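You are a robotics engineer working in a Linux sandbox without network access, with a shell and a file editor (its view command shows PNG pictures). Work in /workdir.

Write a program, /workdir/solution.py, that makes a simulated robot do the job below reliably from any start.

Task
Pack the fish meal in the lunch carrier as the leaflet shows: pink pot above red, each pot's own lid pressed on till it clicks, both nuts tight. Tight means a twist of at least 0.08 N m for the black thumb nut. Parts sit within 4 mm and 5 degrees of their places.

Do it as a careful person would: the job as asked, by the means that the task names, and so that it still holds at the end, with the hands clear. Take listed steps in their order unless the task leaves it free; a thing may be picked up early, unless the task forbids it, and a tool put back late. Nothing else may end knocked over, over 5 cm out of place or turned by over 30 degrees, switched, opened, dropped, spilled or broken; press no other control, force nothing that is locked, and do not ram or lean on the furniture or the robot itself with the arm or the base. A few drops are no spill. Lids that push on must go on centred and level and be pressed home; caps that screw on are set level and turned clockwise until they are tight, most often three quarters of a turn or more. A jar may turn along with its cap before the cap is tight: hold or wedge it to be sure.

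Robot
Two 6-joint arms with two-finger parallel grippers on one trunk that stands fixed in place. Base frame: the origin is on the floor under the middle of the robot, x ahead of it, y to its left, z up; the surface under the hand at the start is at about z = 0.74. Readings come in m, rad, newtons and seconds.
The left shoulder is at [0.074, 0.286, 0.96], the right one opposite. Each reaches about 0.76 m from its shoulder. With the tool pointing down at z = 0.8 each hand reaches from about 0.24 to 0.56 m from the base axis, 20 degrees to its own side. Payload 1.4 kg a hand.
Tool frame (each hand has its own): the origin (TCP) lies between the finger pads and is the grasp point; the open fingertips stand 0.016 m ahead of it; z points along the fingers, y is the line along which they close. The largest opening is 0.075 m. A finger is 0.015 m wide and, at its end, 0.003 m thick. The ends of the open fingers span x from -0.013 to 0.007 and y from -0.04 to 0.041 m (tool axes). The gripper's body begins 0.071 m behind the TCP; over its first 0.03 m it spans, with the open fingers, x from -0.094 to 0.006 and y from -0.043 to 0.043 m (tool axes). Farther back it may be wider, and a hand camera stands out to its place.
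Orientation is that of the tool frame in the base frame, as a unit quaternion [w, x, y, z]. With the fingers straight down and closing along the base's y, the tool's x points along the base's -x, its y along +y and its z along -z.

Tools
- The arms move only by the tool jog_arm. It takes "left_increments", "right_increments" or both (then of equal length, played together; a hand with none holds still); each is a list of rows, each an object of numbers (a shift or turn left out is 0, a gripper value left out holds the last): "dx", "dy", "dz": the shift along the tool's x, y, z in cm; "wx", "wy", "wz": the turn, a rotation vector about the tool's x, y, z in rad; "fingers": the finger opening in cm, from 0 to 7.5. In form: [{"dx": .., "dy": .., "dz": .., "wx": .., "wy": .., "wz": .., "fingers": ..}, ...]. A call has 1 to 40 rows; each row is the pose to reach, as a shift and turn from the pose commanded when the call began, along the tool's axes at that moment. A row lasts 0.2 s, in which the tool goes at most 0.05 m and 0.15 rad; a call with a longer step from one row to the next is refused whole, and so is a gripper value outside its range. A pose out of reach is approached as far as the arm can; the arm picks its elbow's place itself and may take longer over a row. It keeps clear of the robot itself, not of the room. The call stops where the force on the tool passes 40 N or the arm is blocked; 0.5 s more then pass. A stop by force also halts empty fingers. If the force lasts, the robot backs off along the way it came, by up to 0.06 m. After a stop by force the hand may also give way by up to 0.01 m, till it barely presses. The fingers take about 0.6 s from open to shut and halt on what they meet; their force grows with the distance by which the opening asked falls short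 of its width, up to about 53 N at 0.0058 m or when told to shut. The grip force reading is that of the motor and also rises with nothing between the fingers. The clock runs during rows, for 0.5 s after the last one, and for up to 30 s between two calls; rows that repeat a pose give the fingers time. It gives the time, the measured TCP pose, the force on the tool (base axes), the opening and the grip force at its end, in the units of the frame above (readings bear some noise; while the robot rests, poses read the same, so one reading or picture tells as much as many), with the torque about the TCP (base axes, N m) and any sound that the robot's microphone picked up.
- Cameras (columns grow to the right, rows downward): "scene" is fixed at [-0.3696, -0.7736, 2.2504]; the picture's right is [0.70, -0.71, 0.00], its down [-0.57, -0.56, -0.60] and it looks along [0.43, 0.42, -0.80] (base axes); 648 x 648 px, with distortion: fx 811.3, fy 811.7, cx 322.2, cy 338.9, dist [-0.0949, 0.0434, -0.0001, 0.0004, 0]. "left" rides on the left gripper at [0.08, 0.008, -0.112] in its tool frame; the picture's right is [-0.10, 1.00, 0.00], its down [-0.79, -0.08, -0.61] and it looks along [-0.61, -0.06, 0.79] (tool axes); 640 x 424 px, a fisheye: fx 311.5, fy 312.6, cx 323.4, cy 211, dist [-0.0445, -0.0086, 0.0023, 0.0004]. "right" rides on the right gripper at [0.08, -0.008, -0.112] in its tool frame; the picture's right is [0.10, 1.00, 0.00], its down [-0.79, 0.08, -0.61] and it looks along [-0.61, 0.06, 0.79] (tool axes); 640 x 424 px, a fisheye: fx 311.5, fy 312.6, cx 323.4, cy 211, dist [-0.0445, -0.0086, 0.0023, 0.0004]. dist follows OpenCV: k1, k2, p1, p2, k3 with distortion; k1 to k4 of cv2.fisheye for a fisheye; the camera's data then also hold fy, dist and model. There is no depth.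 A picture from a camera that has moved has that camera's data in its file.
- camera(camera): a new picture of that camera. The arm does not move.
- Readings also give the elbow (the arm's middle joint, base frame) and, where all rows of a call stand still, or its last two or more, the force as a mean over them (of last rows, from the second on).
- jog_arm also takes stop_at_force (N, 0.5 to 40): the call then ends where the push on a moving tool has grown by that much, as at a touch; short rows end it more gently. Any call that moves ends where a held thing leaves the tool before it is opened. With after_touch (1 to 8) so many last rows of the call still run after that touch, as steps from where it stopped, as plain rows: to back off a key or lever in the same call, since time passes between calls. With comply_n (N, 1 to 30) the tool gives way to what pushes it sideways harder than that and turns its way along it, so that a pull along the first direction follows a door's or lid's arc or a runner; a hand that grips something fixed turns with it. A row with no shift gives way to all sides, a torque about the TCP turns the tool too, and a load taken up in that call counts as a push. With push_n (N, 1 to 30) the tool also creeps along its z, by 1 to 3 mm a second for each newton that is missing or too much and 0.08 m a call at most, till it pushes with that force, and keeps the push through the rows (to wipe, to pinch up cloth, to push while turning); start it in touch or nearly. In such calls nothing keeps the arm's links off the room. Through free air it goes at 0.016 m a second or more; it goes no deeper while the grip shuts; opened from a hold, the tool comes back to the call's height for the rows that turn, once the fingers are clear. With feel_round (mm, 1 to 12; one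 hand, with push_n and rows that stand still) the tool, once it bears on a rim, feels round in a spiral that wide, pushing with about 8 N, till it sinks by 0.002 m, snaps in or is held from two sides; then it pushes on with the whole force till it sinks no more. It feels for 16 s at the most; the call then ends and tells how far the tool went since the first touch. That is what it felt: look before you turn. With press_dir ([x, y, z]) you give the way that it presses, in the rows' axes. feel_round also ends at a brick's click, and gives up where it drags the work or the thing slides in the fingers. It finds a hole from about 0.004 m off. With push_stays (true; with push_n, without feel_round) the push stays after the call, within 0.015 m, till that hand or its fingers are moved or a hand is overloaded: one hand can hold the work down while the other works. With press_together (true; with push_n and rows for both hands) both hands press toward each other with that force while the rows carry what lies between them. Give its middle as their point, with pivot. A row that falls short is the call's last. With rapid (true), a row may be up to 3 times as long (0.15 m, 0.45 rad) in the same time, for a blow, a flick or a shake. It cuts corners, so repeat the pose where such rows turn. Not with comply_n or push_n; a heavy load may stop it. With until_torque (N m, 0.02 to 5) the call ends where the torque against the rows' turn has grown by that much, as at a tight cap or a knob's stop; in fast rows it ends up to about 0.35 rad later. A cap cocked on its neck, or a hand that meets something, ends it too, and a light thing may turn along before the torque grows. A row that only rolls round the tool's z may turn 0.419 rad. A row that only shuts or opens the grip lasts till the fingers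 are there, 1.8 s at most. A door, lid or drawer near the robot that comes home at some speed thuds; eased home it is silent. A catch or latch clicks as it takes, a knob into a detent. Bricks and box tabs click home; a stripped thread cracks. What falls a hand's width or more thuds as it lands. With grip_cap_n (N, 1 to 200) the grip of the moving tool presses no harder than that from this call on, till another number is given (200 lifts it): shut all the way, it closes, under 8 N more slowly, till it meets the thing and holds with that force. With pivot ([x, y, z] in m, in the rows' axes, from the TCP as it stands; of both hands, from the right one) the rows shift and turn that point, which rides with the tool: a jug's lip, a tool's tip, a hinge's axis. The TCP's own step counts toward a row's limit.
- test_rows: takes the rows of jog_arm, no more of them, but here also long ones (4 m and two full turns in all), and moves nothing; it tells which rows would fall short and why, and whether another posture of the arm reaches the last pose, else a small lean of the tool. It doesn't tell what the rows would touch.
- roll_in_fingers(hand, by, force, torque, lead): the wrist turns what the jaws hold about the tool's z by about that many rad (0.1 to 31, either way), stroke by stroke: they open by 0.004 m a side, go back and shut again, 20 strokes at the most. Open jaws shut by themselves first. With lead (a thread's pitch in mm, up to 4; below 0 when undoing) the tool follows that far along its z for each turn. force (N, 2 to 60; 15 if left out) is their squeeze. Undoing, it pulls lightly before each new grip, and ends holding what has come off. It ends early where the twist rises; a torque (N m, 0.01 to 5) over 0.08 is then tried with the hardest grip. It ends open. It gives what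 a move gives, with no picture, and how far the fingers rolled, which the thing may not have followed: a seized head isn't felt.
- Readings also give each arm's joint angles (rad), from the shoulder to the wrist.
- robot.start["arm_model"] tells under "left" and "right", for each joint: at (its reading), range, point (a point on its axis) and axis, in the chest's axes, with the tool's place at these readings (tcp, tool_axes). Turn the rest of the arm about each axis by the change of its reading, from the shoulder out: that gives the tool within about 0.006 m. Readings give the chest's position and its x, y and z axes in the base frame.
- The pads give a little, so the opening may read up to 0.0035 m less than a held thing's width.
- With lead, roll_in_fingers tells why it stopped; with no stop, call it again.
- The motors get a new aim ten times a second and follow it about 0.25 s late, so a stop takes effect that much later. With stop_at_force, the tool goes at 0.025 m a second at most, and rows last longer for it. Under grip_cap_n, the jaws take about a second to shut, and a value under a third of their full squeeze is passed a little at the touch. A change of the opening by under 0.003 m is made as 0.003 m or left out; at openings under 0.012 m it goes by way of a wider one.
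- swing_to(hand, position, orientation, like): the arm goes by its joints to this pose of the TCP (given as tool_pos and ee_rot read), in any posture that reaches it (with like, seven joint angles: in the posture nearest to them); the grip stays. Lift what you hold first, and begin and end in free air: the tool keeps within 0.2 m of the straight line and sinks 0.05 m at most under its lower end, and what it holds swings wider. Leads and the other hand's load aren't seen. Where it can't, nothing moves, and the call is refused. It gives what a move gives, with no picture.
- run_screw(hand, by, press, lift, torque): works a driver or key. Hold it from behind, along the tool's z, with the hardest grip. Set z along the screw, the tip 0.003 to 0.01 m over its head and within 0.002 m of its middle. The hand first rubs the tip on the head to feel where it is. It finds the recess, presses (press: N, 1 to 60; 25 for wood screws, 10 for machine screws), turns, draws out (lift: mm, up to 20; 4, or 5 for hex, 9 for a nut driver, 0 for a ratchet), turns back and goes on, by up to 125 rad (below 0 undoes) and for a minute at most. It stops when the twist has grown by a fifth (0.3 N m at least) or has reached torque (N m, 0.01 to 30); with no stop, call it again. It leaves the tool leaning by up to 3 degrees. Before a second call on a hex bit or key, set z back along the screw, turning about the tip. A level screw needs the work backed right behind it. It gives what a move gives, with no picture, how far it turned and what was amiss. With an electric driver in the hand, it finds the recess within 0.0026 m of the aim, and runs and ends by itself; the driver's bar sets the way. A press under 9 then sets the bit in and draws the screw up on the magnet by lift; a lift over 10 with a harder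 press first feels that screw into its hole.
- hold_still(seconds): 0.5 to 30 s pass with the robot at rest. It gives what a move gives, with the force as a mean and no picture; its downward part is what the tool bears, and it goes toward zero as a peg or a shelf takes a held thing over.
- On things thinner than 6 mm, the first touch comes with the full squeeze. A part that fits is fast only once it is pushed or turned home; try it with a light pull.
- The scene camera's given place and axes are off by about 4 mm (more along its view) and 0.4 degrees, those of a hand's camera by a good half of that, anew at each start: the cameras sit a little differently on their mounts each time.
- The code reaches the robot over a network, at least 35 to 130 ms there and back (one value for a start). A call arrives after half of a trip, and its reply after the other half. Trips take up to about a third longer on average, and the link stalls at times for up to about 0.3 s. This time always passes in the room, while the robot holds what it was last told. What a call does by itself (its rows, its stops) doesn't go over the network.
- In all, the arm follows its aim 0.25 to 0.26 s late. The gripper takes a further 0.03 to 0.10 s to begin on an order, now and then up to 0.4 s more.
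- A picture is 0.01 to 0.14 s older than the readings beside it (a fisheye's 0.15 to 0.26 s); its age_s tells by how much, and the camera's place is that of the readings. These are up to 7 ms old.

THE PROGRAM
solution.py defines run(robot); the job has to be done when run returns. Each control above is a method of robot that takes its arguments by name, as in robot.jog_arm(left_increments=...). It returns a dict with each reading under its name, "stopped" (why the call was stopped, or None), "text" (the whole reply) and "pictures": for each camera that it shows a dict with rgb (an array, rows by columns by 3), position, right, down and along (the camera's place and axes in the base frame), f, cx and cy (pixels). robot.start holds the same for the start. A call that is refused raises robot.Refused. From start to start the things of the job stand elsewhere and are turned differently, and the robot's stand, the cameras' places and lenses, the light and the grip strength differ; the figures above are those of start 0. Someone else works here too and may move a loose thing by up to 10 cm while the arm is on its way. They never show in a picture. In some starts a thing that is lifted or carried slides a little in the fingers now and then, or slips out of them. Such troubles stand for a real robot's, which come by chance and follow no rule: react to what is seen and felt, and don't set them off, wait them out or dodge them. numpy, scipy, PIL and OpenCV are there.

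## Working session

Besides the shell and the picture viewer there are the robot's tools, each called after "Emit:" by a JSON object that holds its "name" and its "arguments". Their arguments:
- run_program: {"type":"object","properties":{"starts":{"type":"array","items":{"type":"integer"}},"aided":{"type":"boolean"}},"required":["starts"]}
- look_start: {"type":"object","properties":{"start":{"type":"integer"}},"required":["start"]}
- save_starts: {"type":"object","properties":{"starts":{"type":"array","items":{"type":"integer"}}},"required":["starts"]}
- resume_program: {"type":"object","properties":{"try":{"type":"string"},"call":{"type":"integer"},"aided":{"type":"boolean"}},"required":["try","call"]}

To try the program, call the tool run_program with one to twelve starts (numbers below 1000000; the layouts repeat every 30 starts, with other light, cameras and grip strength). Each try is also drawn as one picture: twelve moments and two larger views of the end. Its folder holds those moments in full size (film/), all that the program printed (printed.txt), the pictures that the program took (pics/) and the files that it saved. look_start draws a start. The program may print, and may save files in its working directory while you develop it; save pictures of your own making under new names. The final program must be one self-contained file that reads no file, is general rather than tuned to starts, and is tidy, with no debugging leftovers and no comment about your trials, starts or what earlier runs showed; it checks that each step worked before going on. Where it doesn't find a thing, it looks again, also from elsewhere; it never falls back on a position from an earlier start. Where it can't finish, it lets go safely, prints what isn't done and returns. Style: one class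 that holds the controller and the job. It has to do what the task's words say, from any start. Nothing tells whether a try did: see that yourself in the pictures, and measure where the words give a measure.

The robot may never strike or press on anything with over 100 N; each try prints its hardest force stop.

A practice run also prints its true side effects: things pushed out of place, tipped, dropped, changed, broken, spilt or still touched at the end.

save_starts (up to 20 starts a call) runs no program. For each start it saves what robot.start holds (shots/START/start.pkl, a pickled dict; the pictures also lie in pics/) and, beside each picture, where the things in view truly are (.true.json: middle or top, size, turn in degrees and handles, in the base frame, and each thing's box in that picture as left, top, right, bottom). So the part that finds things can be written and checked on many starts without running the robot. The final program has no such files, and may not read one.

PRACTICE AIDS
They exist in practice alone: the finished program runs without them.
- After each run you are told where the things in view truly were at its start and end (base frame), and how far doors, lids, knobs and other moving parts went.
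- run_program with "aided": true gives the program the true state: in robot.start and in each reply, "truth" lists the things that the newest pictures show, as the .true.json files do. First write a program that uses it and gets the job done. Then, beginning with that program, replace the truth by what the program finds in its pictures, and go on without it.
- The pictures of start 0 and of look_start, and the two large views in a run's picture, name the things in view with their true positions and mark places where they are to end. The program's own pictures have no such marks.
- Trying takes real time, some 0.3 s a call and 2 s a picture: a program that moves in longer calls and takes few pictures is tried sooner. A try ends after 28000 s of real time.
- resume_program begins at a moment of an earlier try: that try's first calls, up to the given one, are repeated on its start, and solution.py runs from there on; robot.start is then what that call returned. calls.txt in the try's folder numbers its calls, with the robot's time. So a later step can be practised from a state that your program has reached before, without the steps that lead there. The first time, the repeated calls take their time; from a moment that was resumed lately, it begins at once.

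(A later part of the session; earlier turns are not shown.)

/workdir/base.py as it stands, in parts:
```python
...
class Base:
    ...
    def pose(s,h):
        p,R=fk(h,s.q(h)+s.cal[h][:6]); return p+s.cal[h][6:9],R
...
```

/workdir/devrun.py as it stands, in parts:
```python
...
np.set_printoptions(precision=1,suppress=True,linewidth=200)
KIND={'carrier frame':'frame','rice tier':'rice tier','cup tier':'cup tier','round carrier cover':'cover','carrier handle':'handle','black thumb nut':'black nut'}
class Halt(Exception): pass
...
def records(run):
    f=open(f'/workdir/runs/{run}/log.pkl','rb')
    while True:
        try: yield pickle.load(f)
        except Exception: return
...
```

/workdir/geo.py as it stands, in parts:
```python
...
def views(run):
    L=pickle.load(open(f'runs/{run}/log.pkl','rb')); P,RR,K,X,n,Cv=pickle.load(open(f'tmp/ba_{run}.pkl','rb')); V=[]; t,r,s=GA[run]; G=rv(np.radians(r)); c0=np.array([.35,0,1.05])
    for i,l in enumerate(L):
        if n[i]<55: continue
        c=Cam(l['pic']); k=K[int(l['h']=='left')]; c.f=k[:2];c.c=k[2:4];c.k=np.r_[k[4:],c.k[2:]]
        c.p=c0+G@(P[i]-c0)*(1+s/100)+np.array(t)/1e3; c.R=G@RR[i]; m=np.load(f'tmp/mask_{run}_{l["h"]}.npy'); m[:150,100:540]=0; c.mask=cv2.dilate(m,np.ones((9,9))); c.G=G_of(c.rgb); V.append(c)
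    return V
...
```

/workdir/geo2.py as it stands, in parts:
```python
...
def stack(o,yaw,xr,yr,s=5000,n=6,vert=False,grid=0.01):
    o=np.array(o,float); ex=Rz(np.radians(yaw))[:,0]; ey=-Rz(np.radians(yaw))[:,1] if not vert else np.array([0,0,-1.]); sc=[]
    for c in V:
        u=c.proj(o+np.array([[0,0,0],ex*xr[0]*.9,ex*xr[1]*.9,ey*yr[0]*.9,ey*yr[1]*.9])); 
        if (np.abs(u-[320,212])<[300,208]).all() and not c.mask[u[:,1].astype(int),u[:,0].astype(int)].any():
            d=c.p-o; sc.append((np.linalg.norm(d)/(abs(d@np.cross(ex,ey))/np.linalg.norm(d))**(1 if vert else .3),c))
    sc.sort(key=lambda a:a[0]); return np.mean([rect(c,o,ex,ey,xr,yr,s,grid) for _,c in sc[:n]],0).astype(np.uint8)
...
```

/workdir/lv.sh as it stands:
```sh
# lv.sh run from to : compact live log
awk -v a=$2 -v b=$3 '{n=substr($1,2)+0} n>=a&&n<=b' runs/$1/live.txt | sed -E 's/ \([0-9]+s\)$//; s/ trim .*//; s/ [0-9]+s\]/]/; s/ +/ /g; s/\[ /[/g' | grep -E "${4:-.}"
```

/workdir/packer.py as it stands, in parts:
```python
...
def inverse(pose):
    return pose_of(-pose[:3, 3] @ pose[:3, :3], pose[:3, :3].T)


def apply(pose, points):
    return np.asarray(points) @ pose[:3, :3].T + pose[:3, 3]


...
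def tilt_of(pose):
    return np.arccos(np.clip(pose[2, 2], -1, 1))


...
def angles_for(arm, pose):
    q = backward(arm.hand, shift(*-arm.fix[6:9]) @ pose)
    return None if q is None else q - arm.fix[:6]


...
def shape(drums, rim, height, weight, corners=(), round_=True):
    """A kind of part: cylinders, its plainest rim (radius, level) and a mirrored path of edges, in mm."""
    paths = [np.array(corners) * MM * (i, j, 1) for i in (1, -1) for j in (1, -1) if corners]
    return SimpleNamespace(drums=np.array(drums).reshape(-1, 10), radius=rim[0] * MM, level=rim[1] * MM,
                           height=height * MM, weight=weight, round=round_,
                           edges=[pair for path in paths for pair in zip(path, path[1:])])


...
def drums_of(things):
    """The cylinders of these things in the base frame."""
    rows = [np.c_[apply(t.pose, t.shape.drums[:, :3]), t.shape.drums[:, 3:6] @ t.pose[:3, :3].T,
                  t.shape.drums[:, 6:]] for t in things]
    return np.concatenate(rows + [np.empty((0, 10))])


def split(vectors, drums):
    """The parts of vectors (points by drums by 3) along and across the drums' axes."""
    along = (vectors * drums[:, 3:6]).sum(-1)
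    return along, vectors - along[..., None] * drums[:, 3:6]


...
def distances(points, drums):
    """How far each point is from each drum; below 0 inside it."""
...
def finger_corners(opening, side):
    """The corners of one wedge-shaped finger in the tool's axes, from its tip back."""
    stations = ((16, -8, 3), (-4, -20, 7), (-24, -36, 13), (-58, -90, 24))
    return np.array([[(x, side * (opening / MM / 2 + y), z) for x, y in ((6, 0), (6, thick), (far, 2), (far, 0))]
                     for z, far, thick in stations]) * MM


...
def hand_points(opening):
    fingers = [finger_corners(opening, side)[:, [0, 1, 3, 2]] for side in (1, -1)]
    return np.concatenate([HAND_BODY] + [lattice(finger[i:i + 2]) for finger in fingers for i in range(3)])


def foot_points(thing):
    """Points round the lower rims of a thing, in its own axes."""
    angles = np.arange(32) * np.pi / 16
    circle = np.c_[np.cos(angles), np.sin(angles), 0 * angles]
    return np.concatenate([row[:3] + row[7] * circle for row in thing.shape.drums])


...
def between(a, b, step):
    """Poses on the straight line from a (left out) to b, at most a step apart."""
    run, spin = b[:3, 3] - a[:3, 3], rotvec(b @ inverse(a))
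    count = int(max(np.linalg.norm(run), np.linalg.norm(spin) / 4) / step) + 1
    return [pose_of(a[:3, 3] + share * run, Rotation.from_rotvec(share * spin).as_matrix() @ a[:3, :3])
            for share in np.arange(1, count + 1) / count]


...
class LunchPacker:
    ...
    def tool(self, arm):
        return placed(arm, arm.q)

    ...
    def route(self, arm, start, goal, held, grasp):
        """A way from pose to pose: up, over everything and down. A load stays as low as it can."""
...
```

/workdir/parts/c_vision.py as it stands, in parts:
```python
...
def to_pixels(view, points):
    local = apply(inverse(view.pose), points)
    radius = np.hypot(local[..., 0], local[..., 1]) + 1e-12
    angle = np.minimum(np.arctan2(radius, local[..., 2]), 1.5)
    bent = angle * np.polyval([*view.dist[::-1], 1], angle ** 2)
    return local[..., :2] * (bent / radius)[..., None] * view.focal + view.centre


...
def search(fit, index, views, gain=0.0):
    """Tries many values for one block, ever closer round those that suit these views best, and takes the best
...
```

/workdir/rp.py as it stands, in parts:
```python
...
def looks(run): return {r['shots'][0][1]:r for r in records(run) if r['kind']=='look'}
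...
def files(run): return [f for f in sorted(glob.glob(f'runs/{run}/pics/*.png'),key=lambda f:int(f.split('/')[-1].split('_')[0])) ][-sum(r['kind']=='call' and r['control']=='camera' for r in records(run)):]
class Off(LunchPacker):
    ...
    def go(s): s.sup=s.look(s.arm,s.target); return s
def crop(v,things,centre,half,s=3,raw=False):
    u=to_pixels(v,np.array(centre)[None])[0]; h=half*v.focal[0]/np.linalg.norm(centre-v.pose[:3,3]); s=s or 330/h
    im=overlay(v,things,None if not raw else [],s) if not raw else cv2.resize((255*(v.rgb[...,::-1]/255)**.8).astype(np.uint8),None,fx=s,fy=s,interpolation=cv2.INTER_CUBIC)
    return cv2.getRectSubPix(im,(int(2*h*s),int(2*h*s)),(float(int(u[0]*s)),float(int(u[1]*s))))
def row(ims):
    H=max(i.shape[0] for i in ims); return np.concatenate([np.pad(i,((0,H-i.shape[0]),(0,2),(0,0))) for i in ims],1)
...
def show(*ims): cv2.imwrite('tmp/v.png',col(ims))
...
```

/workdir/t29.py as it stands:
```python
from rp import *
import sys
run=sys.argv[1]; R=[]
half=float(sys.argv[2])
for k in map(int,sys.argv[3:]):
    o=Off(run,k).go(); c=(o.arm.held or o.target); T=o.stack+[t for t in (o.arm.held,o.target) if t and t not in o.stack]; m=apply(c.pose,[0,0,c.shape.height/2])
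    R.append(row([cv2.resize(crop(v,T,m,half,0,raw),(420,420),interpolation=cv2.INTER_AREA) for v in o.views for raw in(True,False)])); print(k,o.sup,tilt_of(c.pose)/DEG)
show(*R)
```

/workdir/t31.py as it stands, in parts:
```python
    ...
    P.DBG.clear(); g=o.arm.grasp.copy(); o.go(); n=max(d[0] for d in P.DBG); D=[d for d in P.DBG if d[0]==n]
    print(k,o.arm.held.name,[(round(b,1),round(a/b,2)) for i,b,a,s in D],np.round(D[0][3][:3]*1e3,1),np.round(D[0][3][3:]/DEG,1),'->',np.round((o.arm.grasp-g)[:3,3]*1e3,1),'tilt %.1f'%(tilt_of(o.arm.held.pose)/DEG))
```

```bash
cd /workdir; cat > t33.py <<'E'
"""truth track of things near the frame"""
from rp import *
import sys,re
run,a,b,pat=sys.argv[1],int(sys.argv[2]),int(sys.argv[3]),sys.argv[4]; last=None
for k,r in looks(run).items():
    if a<=k<=b:
        T={}
        for sh in r['shots']:
            for t in sh[5]: T[t['name'],tuple(t['centre'])]=t
        F=[t for t in T.values() if t['name']=='carrier frame']
        if not F: continue
        f=np.array(F[0]['centre'])*(1,1,0); S=sorted([t for t in T.values() if re.search(pat,t['name']) and np.linalg.norm((t['centre']-f)[:2])<.1],key=lambda t:t['centre'][2])
        m='F%s '%np.round(f[:2]*1e3).astype(int)+' '.join('%s%s/%d'%(t['name'][:3],np.round((t['centre']-f)*1e3).astype(int),t['tilt']) for t in S)
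        m=re.sub(r' +',' ',m).replace('[ ','[')
        if m!=last: print(k,r['n'],m)
        last=m
E
python3 t33.py 021_start9 170 330 "cup|pink|green"; sh lv.sh 021_start9 780 970 "look" | grep -v miss;  sh lv.sh 021_start2 480 715 "look" | grep -v miss
```

```text
170 748 F[334 66] cup[0 1 819]/0
173 761 F[334 66] cup[0 1 819]/0 cup[-5 1 964]/1
175 773 F[334 66] cup[0 1 819]/0 cup[-1 1 927]/1
177 777 F[334 66] cup[0 1 819]/0 cup[0 2 922]/1
179 781 F[334 66] cup[0 1 819]/0 cup[0 1 920]/0
181 785 F[334 66] cup[0 1 819]/0 cup[1 1 919]/1
183 791 F[334 66] cup[0 1 819]/0 cup[0 0 918]/0
185 805 F[334 66] cup[0 1 819]/0 cup[1 0 865]/0
195 837 F[334 66] cup[0 0 819]/0 cup[-1 0 881]/1
196 840 F[334 66] cup[0 0 819]/0 cup[-3 -1 967]/1
198 850 F[334 66] cup[0 0 819]/0 cup[-1 0 932]/1
200 857 F[334 66] cup[0 0 819]/0 cup[0 0 923]/1
202 861 F[334 66] cup[0 0 819]/0 cup[0 0 919]/1
204 876 F[334 66] cup[0 0 819]/0 cup[1 0 867]/2
206 885 F[334 66] cup[0 0 819]/0 cup[1 0 865]/0
214 908 F[334 66] cup[0 0 819]/0 cup[-1 0 881]/1
215 911 F[334 66] cup[0 0 819]/0 cup[0 -3 964]/1
217 920 F[334 66] cup[0 0 819]/0 cup[-2 -2 931]/1
219 926 F[334 66] cup[0 0 819]/0 cup[0 0 924]/1
221 930 F[334 66] cup[0 0 819]/0 cup[1 1 918]/1
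223 937 F[334 66] cup[0 0 819]/0 cup[1 2 918]/1
225 942 F[334 66] cup[0 0 819]/0 cup[0 0 920]/1
227 957 F[334 66] cup[0 0 819]/0 cup[1 -1 866]/1
229 966 F[334 66] cup[0 0 819]/0 cup[-1 0 865]/0
235 990 F[334 66] cup[0 0 819]/0 cup[-1 0 865]/0 gre[18 15 916]/2
237 1001 F[334 66] cup[0 0 819]/0 cup[-1 0 865]/0 gre[18 21 880]/1
239 1013 F[334 66] cup[0 0 819]/0 cup[-1 0 865]/0 gre[19 20 873]/1 gre[20 20 873]/1
241 1017 F[334 66] cup[0 0 819]/0 cup[-1 0 865]/0 gre[20 20 872]/1
243 1029 F[334 66] cup[0 0 819]/0 gre[20 22 860]/1 cup[-1 0 865]/0
245 1038 F[334 66] cup[0 0 819]/0 gre[20 21 860]/0 cup[-1 0 865]/0
251 1058 F[334 66] cup[0 0 819]/0 gre[20 21 860]/0 cup[-1 0 865]/0 pin[-24 -17 914]/1
253 1071 F[334 66] cup[0 0 819]/0 gre[20 21 860]/0 cup[-1 0 865]/0 pin[-23 -19 880]/1
255 1078 F[334 66] cup[0 0 819]/0 gre[20 21 860]/0 cup[-1 0 865]/0 pin[-21 -20 873]/1
257 1082 F[334 66] cup[0 0 819]/0 gre[20 21 860]/0 cup[-1 0 865]/0 pin[-21 -20 872]/1
259 1094 F[334 66] cup[0 0 819]/0 pin[-21 -19 860]/1 gre[20 21 860]/0 cup[-1 0 865]/0
261 1103 F[334 66] cup[0 0 819]/0 pin[-21 -21 860]/0 gre[20 21 860]/0 cup[-1 0 865]/0
263 1107 F[333 67] cup[0 0 819]/0 pin[-21 -20 860]/0 gre[20 21 860]/0 cup[-1 0 865]/0
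266 1125 F[333 67] cup[-1 0 819]/0 pin[-22 -20 860]/0 gre[20 21 860]/0 cup[-1 0 865]/0
267 1128 F[328 62] cup[-1 1 819]/0 pin[-21 -18 861]/5 gre[24 16 862]/5 cup[2 -1 866]/5 pin[-25 -18 904]/1
269 1139 F[328 62] cup[-1 1 819]/0 pin[-21 -18 861]/5 gre[24 16 862]/5 cup[2 -1 866]/5 pin[-22 -18 893]/1
271 1145 F[328 62] cup[-1 1 819]/0 pin[-21 -18 861]/5 gre[24 16 862]/5 cup[2 -1 866]/5 pin[-22 -17 888]/1
273 1149 F[328 62] cup[-1 1 819]/0 pin[-21 -18 861]/5 gre[24 16 862]/5 cup[2 -1 866]/5 pin[-23 -18 884]/1
275 1160 F[328 62] cup[-1 1 819]/0 pin[-21 -18 861]/5 gre[24 16 862]/5 cup[2 -1 866]/5 pin[-22 -17 877]/2
277 1168 F[328 62] cup[-1 1 819]/0 pin[-22 -19 861]/5 gre[24 16 862]/5 cup[2 -1 866]/5 pin[-22 -18 876]/5
285 1191 F[328 62] cup[-1 1 819]/0 pin[-21 -19 861]/5 gre[24 16 862]/5 cup[2 -1 866]/5 pin[-23 -18 890]/5
286 1193 F[328 62] cup[-1 1 819]/0 pin[-21 -19 861]/5 gre[24 16 862]/5 cup[2 -1 866]/5
292 1225 F[328 62] cup[-1 1 819]/0 pin[-21 -19 861]/5 gre[24 16 862]/5 cup[2 -1 866]/5 pin[-22 -17 911]/2
294 1231 F[328 62] cup[-1 1 819]/0 pin[-21 -19 861]/5 gre[24 16 862]/5 cup[2 -1 866]/5 pin[-23 -18 890]/1
296 1235 F[328 62] cup[-1 1 819]/0 pin[-21 -19 861]/5 gre[24 16 862]/5 cup[2 -1 866]/5 pin[-23 -17 888]/1
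298 1239 F[328 62] cup[-1 1 819]/0 pin[-21 -19 861]/5 gre[24 16 862]/5 cup[2 -1 866]/5 pin[-23 -18 885]/1
300 1246 F[328 62] cup[-1 1 819]/0 pin[-21 -19 861]/5 gre[24 16 862]/5 cup[2 -1 866]/5 pin[-22 -18 884]/1
302 1254 F[328 62] cup[-1 1 819]/0 pin[-22 -18 861]/5 gre[24 16 862]/5 cup[2 -1 866]/5 pin[-23 -17 884]/1
304 1265 F[328 62] cup[-1 1 819]/0 pin[-21 -18 861]/5 gre[24 16 862]/5 cup[2 -1 866]/5 pin[-23 -17 877]/3
306 1270 F[328 62] cup[-1 1 819]/0 pin[-22 -18 861]/5 gre[24 16 862]/5 cup[2 -1 866]/5 pin[-25 -16 894]/1
308 1276 F[328 62] cup[-1 1 819]/0 pin[-22 -18 861]/5 gre[24 16 862]/5 cup[2 -1 866]/5 pin[-23 -18 896]/1
310 1281 F[328 62] cup[-1 1 819]/0 pin[-22 -18 861]/5 gre[24 16 862]/5 cup[2 -1 866]/5 pin[-22 -18 889]/1
312 1290 F[328 62] cup[-1 1 819]/0 pin[-22 -18 861]/5 gre[24 16 862]/5 cup[2 -1 866]/5 pin[-22 -18 883]/1
314 1295 F[328 62] cup[-1 1 819]/0 pin[-22 -18 861]/5 gre[24 16 862]/5 cup[2 -1 866]/5 pin[-23 -17 885]/1
316 1307 F[328 62] cup[-1 1 819]/0 pin[-22 -18 861]/5 gre[24 16 862]/5 cup[2 -1 866]/5 pin[-23 -17 877]/3
318 1312 F[328 62] cup[-1 1 819]/0 pin[-22 -19 861]/5 gre[24 16 862]/5 cup[2 -1 866]/5 pin[-23 -17 894]/3
320 1319 F[328 62] cup[-1 1 819]/0 pin[-22 -19 861]/5 gre[24 16 862]/5 cup[2 -1 866]/5 pin[-24 -16 896]/2
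322 1324 F[328 62] cup[-1 1 819]/0 pin[-22 -19 861]/5 gre[24 16 862]/5 cup[2 -1 866]/5 pin[-22 -18 888]/1
324 1328 F[328 62] cup[-1 1 819]/0 pin[-22 -19 861]/5 gre[24 16 862]/5 cup[2 -1 866]/5 pin[-22 -17 884]/1
326 1339 F[328 62] cup[-1 1 819]/0 pin[-22 -19 861]/5 gre[24 16 862]/5 cup[2 -1 866]/5 pin[-22 -18 877]/3
328 1347 F[328 62] cup[-1 1 819]/0 pin[-21 -19 861]/5 gre[24 16 862]/5 cup[2 -1 866]/5 pin[-22 -18 876]/5
[814] look l #187 cup tier sup 0.40 moved [-0.2 -1. 0.1] 0.5 z 842.3 tilt 0.5 || T [8.9 -5.2 2.3] tilt 0
[822] look l #189 cup tier sup 0.42 moved [-0.7 -1.3 0.8] -0.3 z 843.1 tilt 0.6 || T [8.3 -6.5 3.1] tilt 0
[826] look l #191 cup tier sup 0.41 moved [-0.7 -0.5 -0.2] 0.2 z 843.0 tilt 0.7 || T [7.7 -7. 3. ] tilt 0
[834] look l #193 cup tier sup 0.36 moved [0.8 1.1 -0. ] 0.2 z 842.9 tilt 1.0 || T [8.5 -5.7 2.9] tilt 0
[837] look l #195 - sup 0.40 | held 0.40 [-0.3 -1.6 0.8] [-0.5 -0.3 0.4] tilt 0.4
[885] look l #206 cup tier sup 0.42 moved [-1.1 0.1 -1.3] -0.0 z 843.4 tilt 0.8 || T [7.9 -5.6 3.4] tilt 0
[893] look l #208 cup tier sup 0.42 moved [-0.1 -0.9 -0.7] -0.1 z 842.7 tilt 0.8 || T [7.8 -6.5 2.7] tilt 0
[897] look l #210 cup tier sup 0.37 moved [0.3 -0.5 -0.9] 0.3 z 841.8 tilt 1.2 || T [9.2 -6.8 47.8] tilt 0
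[905] look l #212 cup tier sup 0.33 moved [1.8 1.3 -1.3] -0.5 z 840.5 tilt 0.9 || T [10.6 -5.6 46.5] tilt 0
[908] look l #214 - sup 0.39 | held 0.39 [-0.3 -2.7 -1.8] [-0.2 0. -0.1] tilt 0.3
[966] look l #229 cup tier sup 0.40 moved [0.5 0.1 -0.7] -0.0 z 843.5 tilt 0.9 || T [8.4 -6.4 3.4] tilt 0
[511] look l #107 cup tier sup 0.45 moved [0.6 0.4 -0.1] -0.0 z 796.2 tilt 0.4 || T [8.2 1.1 2.2] tilt 0
[519] look l #109 cup tier sup 0.42 moved [-1. -0. -0.3] -0.1 z 796.0 tilt 0.3 || T [7.2 1. 2. ] tilt 0
[523] look l #111 cup tier sup 0.40 moved [-0.6 -0.9 -0.5] 0.2 z 795.5 tilt 0.2 || T [6.6 0.1 1.5] tilt 0
[531] look l #113 cup tier sup 0.39 moved [0.4 0.5 0.6] -0.0 z 796.1 tilt 0.2 || T [7. 0.6 2.1] tilt 0
[534] look l #115 - sup 0.40 | held 0.40 [0.4 -1.2 0.1] [-0.1 0.1 -0.5] tilt 1.0
[607] look l #130 cup tier sup 0.39 moved [0.7 1. 0.5] 0.1 z 796.7 tilt 0.3 || T [7.3 2.1 2.7] tilt 0
[615] look l #132 cup tier sup 0.40 moved [0.1 -0.8 -1.2] -0.3 z 795.6 tilt 0.3 || T [7.4 1.4 1.6] tilt 0
[618] look l #134 cup tier sup 0.39 moved [0.3 0.4 -0.5] 0.3 z 795.1 tilt 0.3 || T [7.7 1.7 1.1] tilt 0
[629] look l #136 cup tier sup 0.39 moved [-0.8 -0.5 1.2] -0.3 z 796.3 tilt 0.2 || T [6.8 1.2 2.3] tilt 0
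[632] look l #138 - sup 0.40 | held 0.40 [0.4 0.2 0.4] [-0.1 -0.2 -1. ] tilt 0.4
[713] look l #155 cup tier sup 0.40 moved [-0.4 0.9 -0.7] -0.6 z 796.3 tilt 0.5 || T [7.1 2.3 2.3] tilt 0
```

```bash
cd /workdir; sh lv.sh 021_start9 1100 1130; cat > t34.py <<'E'
from rp import *
o=Off('021_start9',266,True); a=o.arm; goal=Off('021_start9',267).arm.aim
way=o.route(a,a.aim,goal,a.held,a.grasp); D=drums_of(o.stack); pts=np.r_[hand_points(a.width),apply(a.grasp,foot_points(a.held))]
for p,q in zip([a.aim]+way,way):
    for x in between(p,q,.03):
        P=apply(x,pts); d=distances(P,D); i,j=np.unravel_index(d.argmin(),d.shape); print(np.round(x[:3,3]*1e3),'hd %.0f'%(np.arctan2(-x[0,1],x[1,1])/DEG),'room %.0f'%(d.min()*1e3),np.round(pts[i]*1e3),np.round(P[i]*1e3),np.round(angles_for(a,x),2))
print(o.stack[0].pose[:3,3])
for r in records('021_start9'):
    if r['kind']=='call' and 1103<r['n']<1128 and r['control']=='jog_arm': print(r['n'],r['t'],r['reply']['right_tool_pos'],r['reply']['right_ft_force'])
E
python3 t34.py; python3 t29.py 021_start9 .16 263 267 >/dev/null 2>&1; ls runs/021_start9/film
```

```text
[1101] steer 5 calls True [1.5 0.6 -4.1] [0.2 0.2 -0.1] F [1.6 3.1 1.2]
[1103] look r #261 pink pot sup 0.48 moved [1.6 -0.2 -1.2] -0.0 z 849.2 tilt 1.4 || T [8.4 -3.1 5.2] tilt 0
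[1103] STEP 14 fit_part lid pink real 1938
[1104] plan pink lid right [419. -75.] cost 3.5 pitch 9 hd 60 -> 44
[1107] look r #263 pink lid sup 0.64 moved [-1.6 1.8 0.3] 0.0 z 745.5 tilt 0.8 || T [5.4 -3.2 1.5] tilt 0
[1110] home 3 calls [0. 1.2 -0.2] [0.4 0.2 0. ]
[1111] look r #264 pink lid sup 0.70 moved [-0.5 0.9 -0.2] -0.0 z 745.3 tilt 1.0 || T [5. -2.3 1.3] tilt 0
[1114] steer 3 calls True [4.6 2.5 8.2] [0.7 -0.9 -0.2] F [1.4 -0.2 0.8]
[1121] home 7 calls [0.9 -0.5 -0.4] [0. -0.1 -0.1]
[1122] look r #265 pink lid sup 0.69 moved [-1.1 -0.5 0. ] -0.0 z 745.3 tilt 0.9 || T [3.9 -2.8 1.3] tilt 0
[1123] grip 53.4 force 15.0
[1125] look r #266 - sup 0.54 | held 0.54 [2.1 4. -3.4] [0.1 1.6 -0.7] tilt 2.7
[1128] look r #267 pink pot sup 0.30 moved [-8.6 -3.3 -1.8] -6.6 z 847.8 tilt 1.2 | held 0.60 [-2.5 1. 3.4] [-0.1 -1.9 -0. ] tilt 1.0 miss [-2.1 -0.7 30.1] side 2.2 || T [5.4 -2.8 2.7] tilt 5 rel [2.1 -1. 2.1] htilt 1
[416. -74. 810.] hd 60 room 12 [-71.  43. -71.] [409.  -1. 891.] [ 0.59  0.73  1.49  0.8   1.49 -0.38]
[416. -74. 837.] hd 60 room 16 [-71.  43. -78.] [408.  -2. 925.] [ 0.59  0.69  1.45  0.88  1.49 -0.38]
[416. -74. 863.] hd 60 room 21 [-71.  43. -71.] [409.  -1. 945.] [ 0.59  0.66  1.4   0.97  1.49 -0.38]
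[416. -74. 890.] hd 60 room 32 [-58.  30. -41.] [416. -15. 940.] [ 0.59  0.64  1.33  1.06  1.49 -0.38]
[416. -74. 917.] hd 60 room 42 [-43.  29. -28.] [410. -26. 951.] [ 0.59  0.62  1.24  1.16  1.49 -0.38]
[416. -74. 917.] hd 60 room 42 [-43.  29. -28.] [410. -26. 951.] [ 0.59  0.62  1.24  1.16  1.49 -0.38]
[410. -63. 940.] hd 59 room 42 [-20.  29.  -4.] [395. -32. 947.] [ 0.62  0.62  1.15  1.25  1.5  -0.33]
[403. -52. 964.] hd 57 room 37 [-21.  17.  17.] [401. -24. 951.] [ 0.65  0.63  1.04  1.35  1.51 -0.28]
[389. -32. 964.] hd 55 room 22 [-24.  13.  17.] [393.  -3. 951.] [ 0.7   0.64  1.03  1.35  1.52 -0.18]
[373. -12. 965.] hd 52 room 21 [-27.  -3.  18.] [393.   9. 952.] [ 0.75  0.65  1.01  1.35  1.54 -0.09]
[356.   6. 965.] hd 49 room 22 [-18. -21.  16.] [385.   8. 952.] [0.81 0.65 1.   1.35 1.55 0.01]
[338.  24. 965.] hd 47 room 31 [ -8. -29.  16.] [366.  12. 951.] [0.86 0.66 0.99 1.36 1.57 0.11]
[329.  32. 949.] hd 46 room 35 [ -8. -29.  16.] [356.  19. 934.] [0.89 0.65 1.07 1.29 1.57 0.16]
[319.  40. 932.] hd 44 room 23 [ 6. 30. 16.] [296.  59. 916.] [0.92 0.65 1.13 1.22 1.58 0.21]
[319.  40. 932.] hd 44 room 23 [ 6. 30. 16.] [296.  59. 916.] [0.92 0.65 1.13 1.22 1.58 0.21]
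[319.  40. 924.] hd 44 room 16 [25.  6.  9.] [298.  28. 911.] [0.92 0.65 1.16 1.19 1.58 0.21]
[319.  40. 924.] hd 44 room 16 [25.  6.  9.] [298.  28. 911.] [0.92 0.65 1.16 1.19 1.58 0.21]
[0.34 0.06 0.75]
1105 1035.2 [0.4078, -0.0741, 0.8143] [-0.3, -0.3, 0.4]
1106 1036.5 [0.4106, -0.0749, 0.8137] [0.2, 0.6, 0.8]
1108 1037.8 [0.4087, -0.0749, 0.7828] [2.4, 1.4, -0.6]
1109 1038.7 [0.4071, -0.0736, 0.779] [-0.6, -0.8, -0.4]
1110 1039.5 [0.4081, -0.0707, 0.7797] [0.8, 0.0, 0.3]
1112 1040.4 [0.4095, -0.07, 0.7767] [-0.5, 0.3, 0.2]
1113 1041.2 [0.4111, -0.0702, 0.774] [-3.3, -1.6, 0.7]
1114 1042.0 [0.4124, -0.0685, 0.7713] [1.4, -0.2, 0.8]
1115 1042.9 [0.4109, -0.0697, 0.769] [2.5, -0.9, 0.5]
1116 1043.7 [0.4099, -0.0704, 0.7659] [2.1, -1.1, 1.1]
1117 1044.5 [0.41, -0.0707, 0.7647] [1.4, -1.0, 1.4]
1118 1045.3 [0.4096, -0.0708, 0.7637] [2.9, -0.9, 1.4]
1119 1046.1 [0.4096, -0.0716, 0.7631] [4.6, 0.7, 0.6]
1120 1046.9 [0.4094, -0.0716, 0.763] [2.9, -0.9, 2.3]
1121 1047.7 [0.4088, -0.0714, 0.7628] [1.8, -0.7, 1.2]
1123 1049.9 [0.4012, -0.0721, 0.7615] [0.2, -1.1, 1.2]
1124 1051.3 [0.3968, -0.0768, 0.7703] [0.7, 0.0, -1.5]
1126 1055.5 [0.2985, 0.0356, 0.9205] [0.8, -0.9, 0.5]
00_0s.png
01_39s.png
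02_77s.png
03_158s.png
04_218s.png
05_300s.png
06_418s.png
07_571s.png
08_740s.png
09_910s.png
10_1065s.png
11_1240s.png
```

```bash
cd /workdir; cat > t34.py <<'E'
from rp import *
for k in (263,264,265,266):
  o=Off('021_start9',k,True); a=o.arm; D=drums_of(o.stack); pts=hand_points(a.width); x=o.tool(a)
  P=apply(x,pts); d=distances(P,D); i,j=np.unravel_index(d.argmin(),d.shape); print(k,np.round(x[:3,3]*1e3),'room %.0f'%(d.min()*1e3),np.round(pts[i]*1e3),np.round(P[i]*1e3),np.round(D[j]*1e3),a.trim)
  f=o.stack[0]
  for t in o.stack[2:]:
    if 'tier' in t.kind: print('   ear in tool',[np.round(apply(inverse(x),apply(t.pose,[s*.072,0,.04]))*1e3) for s in(1,-1)])
  print('   rod top',[np.round(apply(inverse(x),apply(f.pose,[s*.072,0,.187]))*1e3) for s in(1,-1)])
ims=[cv2.imread(files('021_start9')[k-1]) for k in (263,265,266)]
o=Off('021_start9',267).go(); v=o.views[1]; T=o.tool(o.arm); im=cv2.resize(v.rgb[...,::-1],None,fx=2.6,fy=2.6,interpolation=cv2.INTER_CUBIC); im=(255*(im/255)**.6).astype(np.uint8)
for u in to_pixels(v,apply(T,hand_points(o.arm.width))): cv2.circle(im,tuple(int(c*2.6) for c in u),1,(0,255,255),-1)
show(row([i[:,40:595] for i in ims]),im)
E
python3 t34.py
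```

```text
263 [420. -77. 814.] room 18 [-68.  41. -58.] [413.  -6. 882.] [ 392.   11.  881.    8.  -20. 1000.    6.    9.    4. 1000.] [0. 0. 0. 0. 0. 0.]
   ear in tool [array([-104.,  207.,  -12.]), array([-65.,  68., -14.])]
   ear in tool [array([-110.,  207.,  -58.]), array([-72.,  68., -60.])]
   rod top [array([-117.,  204., -104.]), array([ -79.,   66., -106.])]
264 [417. -73. 780.] room 12 [-79.  43. -93.] [412.   2. 884.] [ 392.   11.  881.    8.  -20. 1000.    6.    9.    4. 1000.] [ 0.    0.01 -0.02  0.01 -0.01 -0.  ]
   ear in tool [array([-108.,  202.,  -43.]), array([-69.,  64., -47.])]
   ear in tool [array([-115.,  203.,  -89.]), array([-76.,  64., -93.])]
   rod top [array([-121.,  201., -135.]), array([ -82.,   63., -139.])]
265 [417. -74. 763.] room 13 [-71.  43. -71.] [410.  -1. 844.] [ 392.   11.  834.    4.  -23. 1000.    6.    9.    4. 1000.] [ 0.01  0.02  0.    0.03 -0.01 -0.01]
   ear in tool [array([-111.,  203.,  -61.]), array([-72.,  64., -64.])]
   ear in tool [array([-117.,  203., -107.]), array([ -79.,   64., -110.])]
   rod top [array([-124.,  201., -153.]), array([ -85.,   63., -157.])]
266 [405. -79. 770.] room 6 [ -86.   43. -100.] [406.   6. 880.] [ 392.   11.  881.    8.  -20. 1000.    6.    9.    4. 1000.] [ 0.01  0.02  0.    0.03 -0.01 -0.01]
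   ear in tool [array([-119.,  195.,  -54.]), array([-79.,  57., -58.])]
   ear in tool [array([-124.,  196., -100.]), array([ -84.,   58., -104.])]
   rod top [array([-128.,  196., -147.]), array([ -88.,   57., -151.])]
```

View /workdir/tmp/v.png

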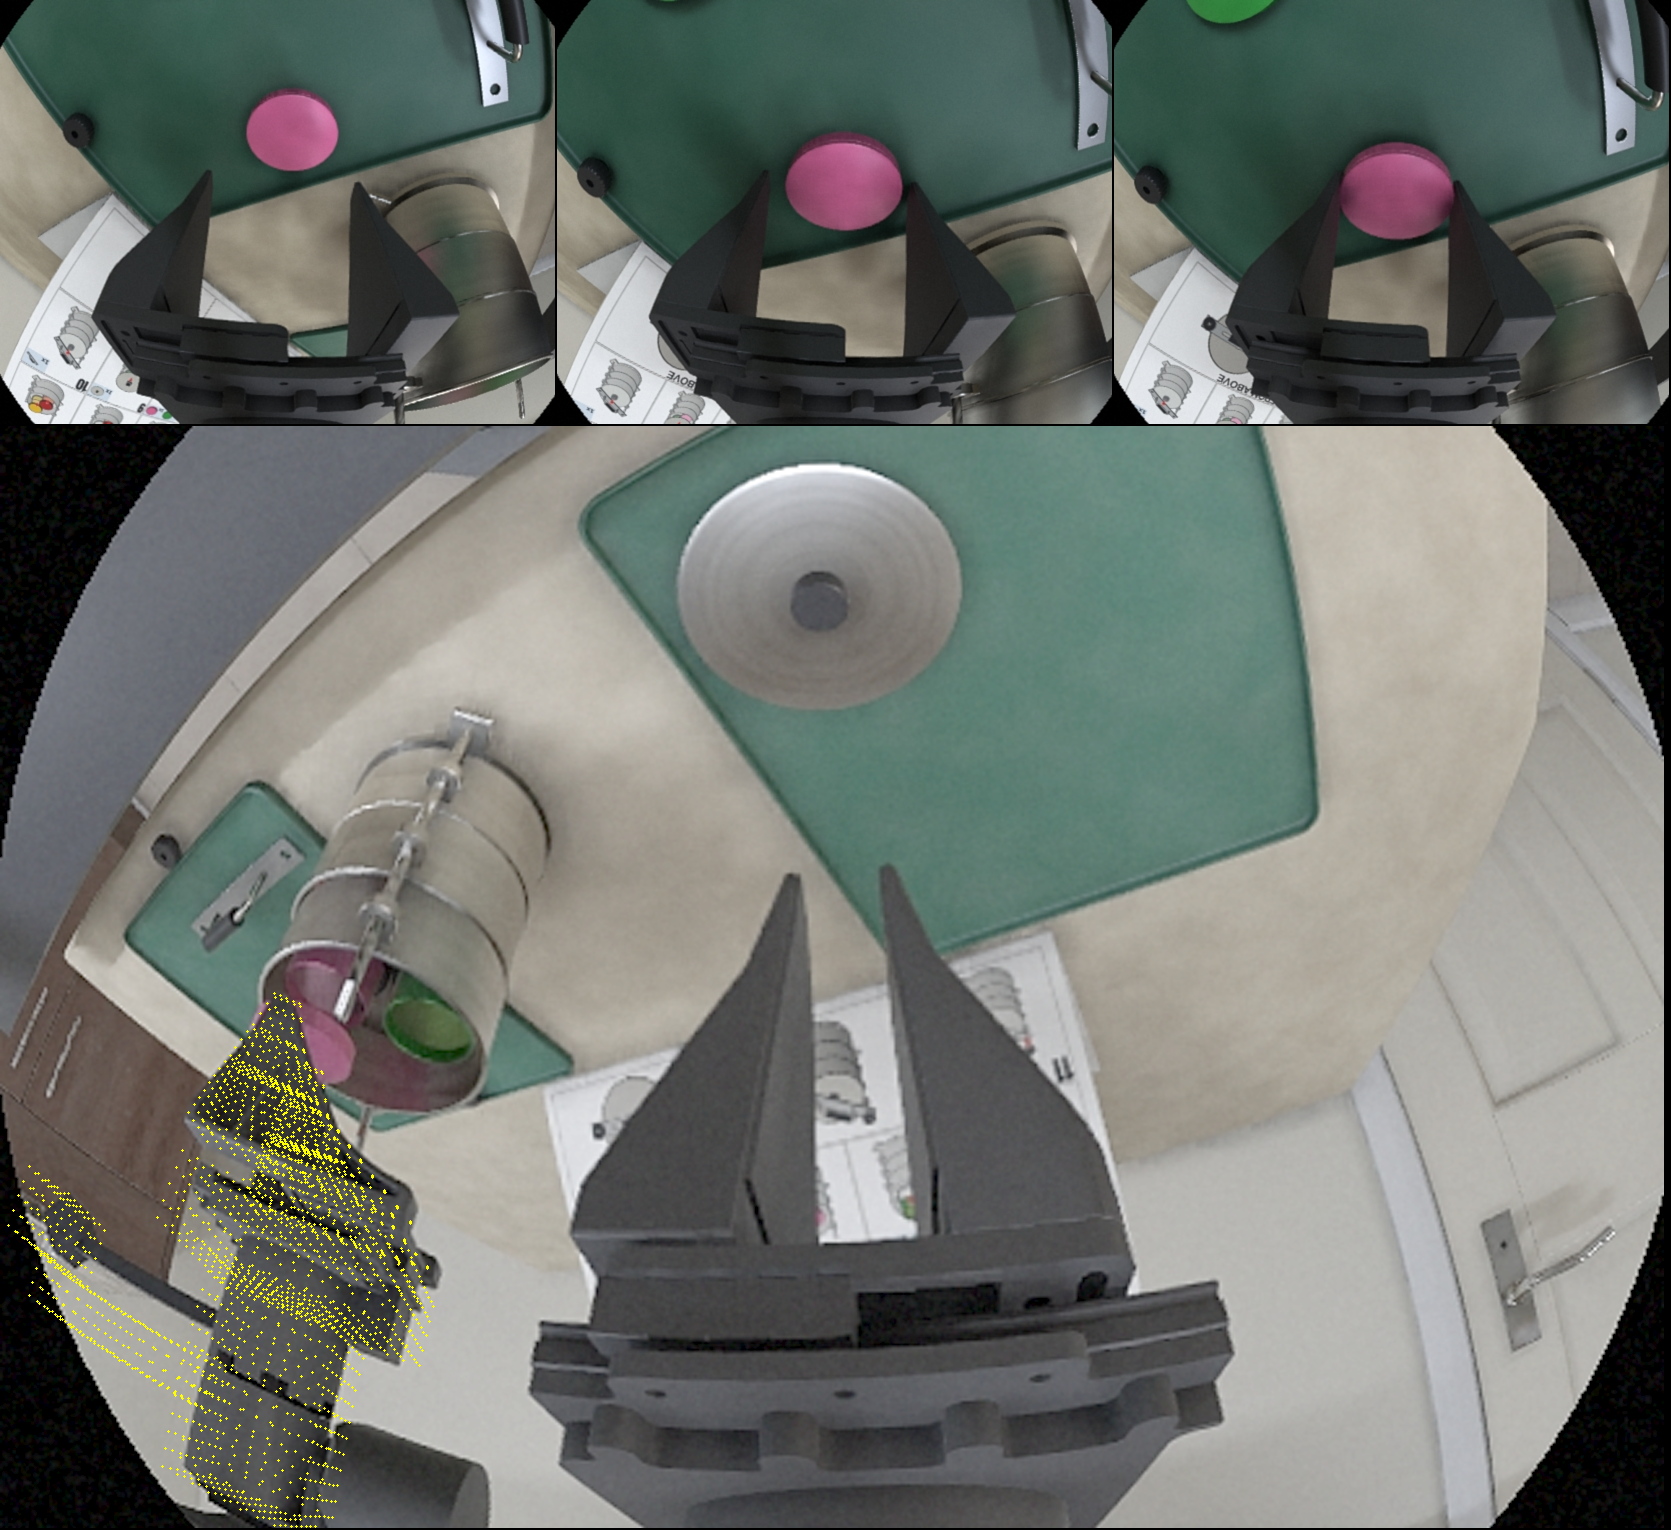

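```bash
cd /workdir; cat > t35.py <<'E'
from rp import *
R=[]
for run,k in (('021_start9',267),('021_start9',245),('021_start0',264),('021_start0',298),('021_start0',143),('021_start0',242)):
    o=Off(run,k).go(); v=o.views[1]; T=o.tool(o.arm); c=apply(T,[-.04,0,-.05]); u0=to_pixels(v,c[None])[0]; h=.085*v.focal[0]/np.linalg.norm(c-v.pose[:3,3]); s=280/h
    M=np.array([[s,0,280-s*u0[0]],[0,s,280-s*u0[1]]]); im=cv2.warpAffine(v.rgb[...,::-1].copy(),M,(560,560),flags=cv2.INTER_CUBIC); im=(255*np.clip(im/140,0,1)**.8).astype(np.uint8)
    for side in (1,-1):
        F=finger_corners(o.arm.width,side); U=(to_pixels(v,apply(T,F))@M[:,:2].T+M[:,2]).astype(np.int32)
        cv2.polylines(im,[U[3]],True,(0,255,255) if side>0 else (255,0,255),1); cv2.polylines(im,[U[:,i].copy() for i in (1,2)],False,(0,255,255) if side>0 else (255,0,255),1)
    R.append(im); print(np.round(apply(inverse(T),v.pose[:3,3])*1e3),o.arm.width)
show(row(R[:3]),row(R[3:]))
E
python3 t35.py
```

```text
[-158.  314. -149.] 0.0534
[-149.  321. -115.] 0.0545
[-313. -126. -125.] 0.0132
[ 194.  334. -187.] 0.0248
[-159. -340.  -25.] 0.0032
[-104. -332. -143.] 0.0232
```

View /workdir/tmp/v.png

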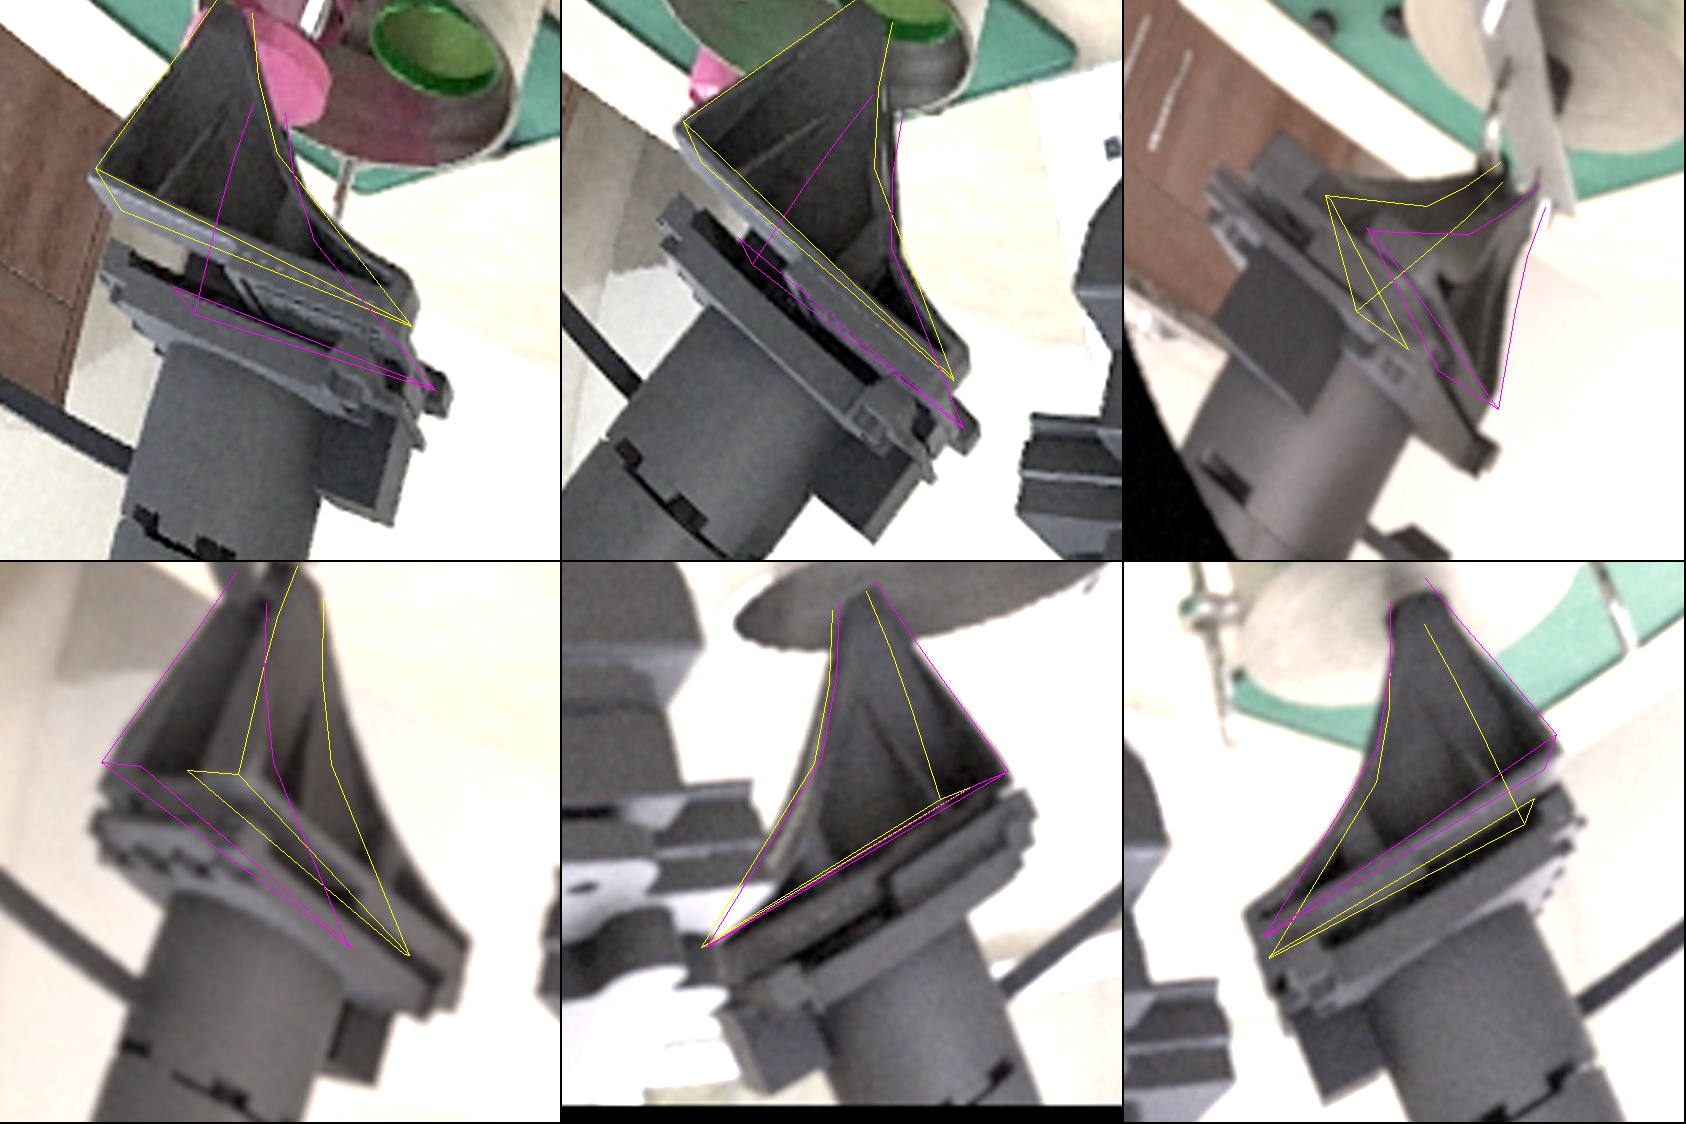

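```bash
cd /workdir; cat > t29.py <<'E'
from rp import *
import sys
R=[]
half=float(sys.argv[1])
for a in sys.argv[2:]:
    run,k=a.split(':'); run=run.replace('s','_start'); o=Off(run,int(k)).go(); c=(o.arm.held or o.target); T=o.stack+[t for t in (o.arm.held,o.target) if t and t not in o.stack]; m=apply(c.pose,[0,0,c.shape.height/2])
    R.append(row([cv2.resize(crop(v,T,m,half,0,raw),(420,420),interpolation=cv2.INTER_AREA) for v in o.views for raw in(True,False)])); print(a,'%.2f'%o.sup,'tilt %.1f'%(tilt_of(c.pose)/DEG))
show(*R)
E
python3 t29.py .1 021s12:41 021s1:41 021s9:35
```

```text
021s12:41 0.28 tilt 0.4
021s1:41 0.33 tilt 0.4
021s9:35 0.32 tilt 0.8
```

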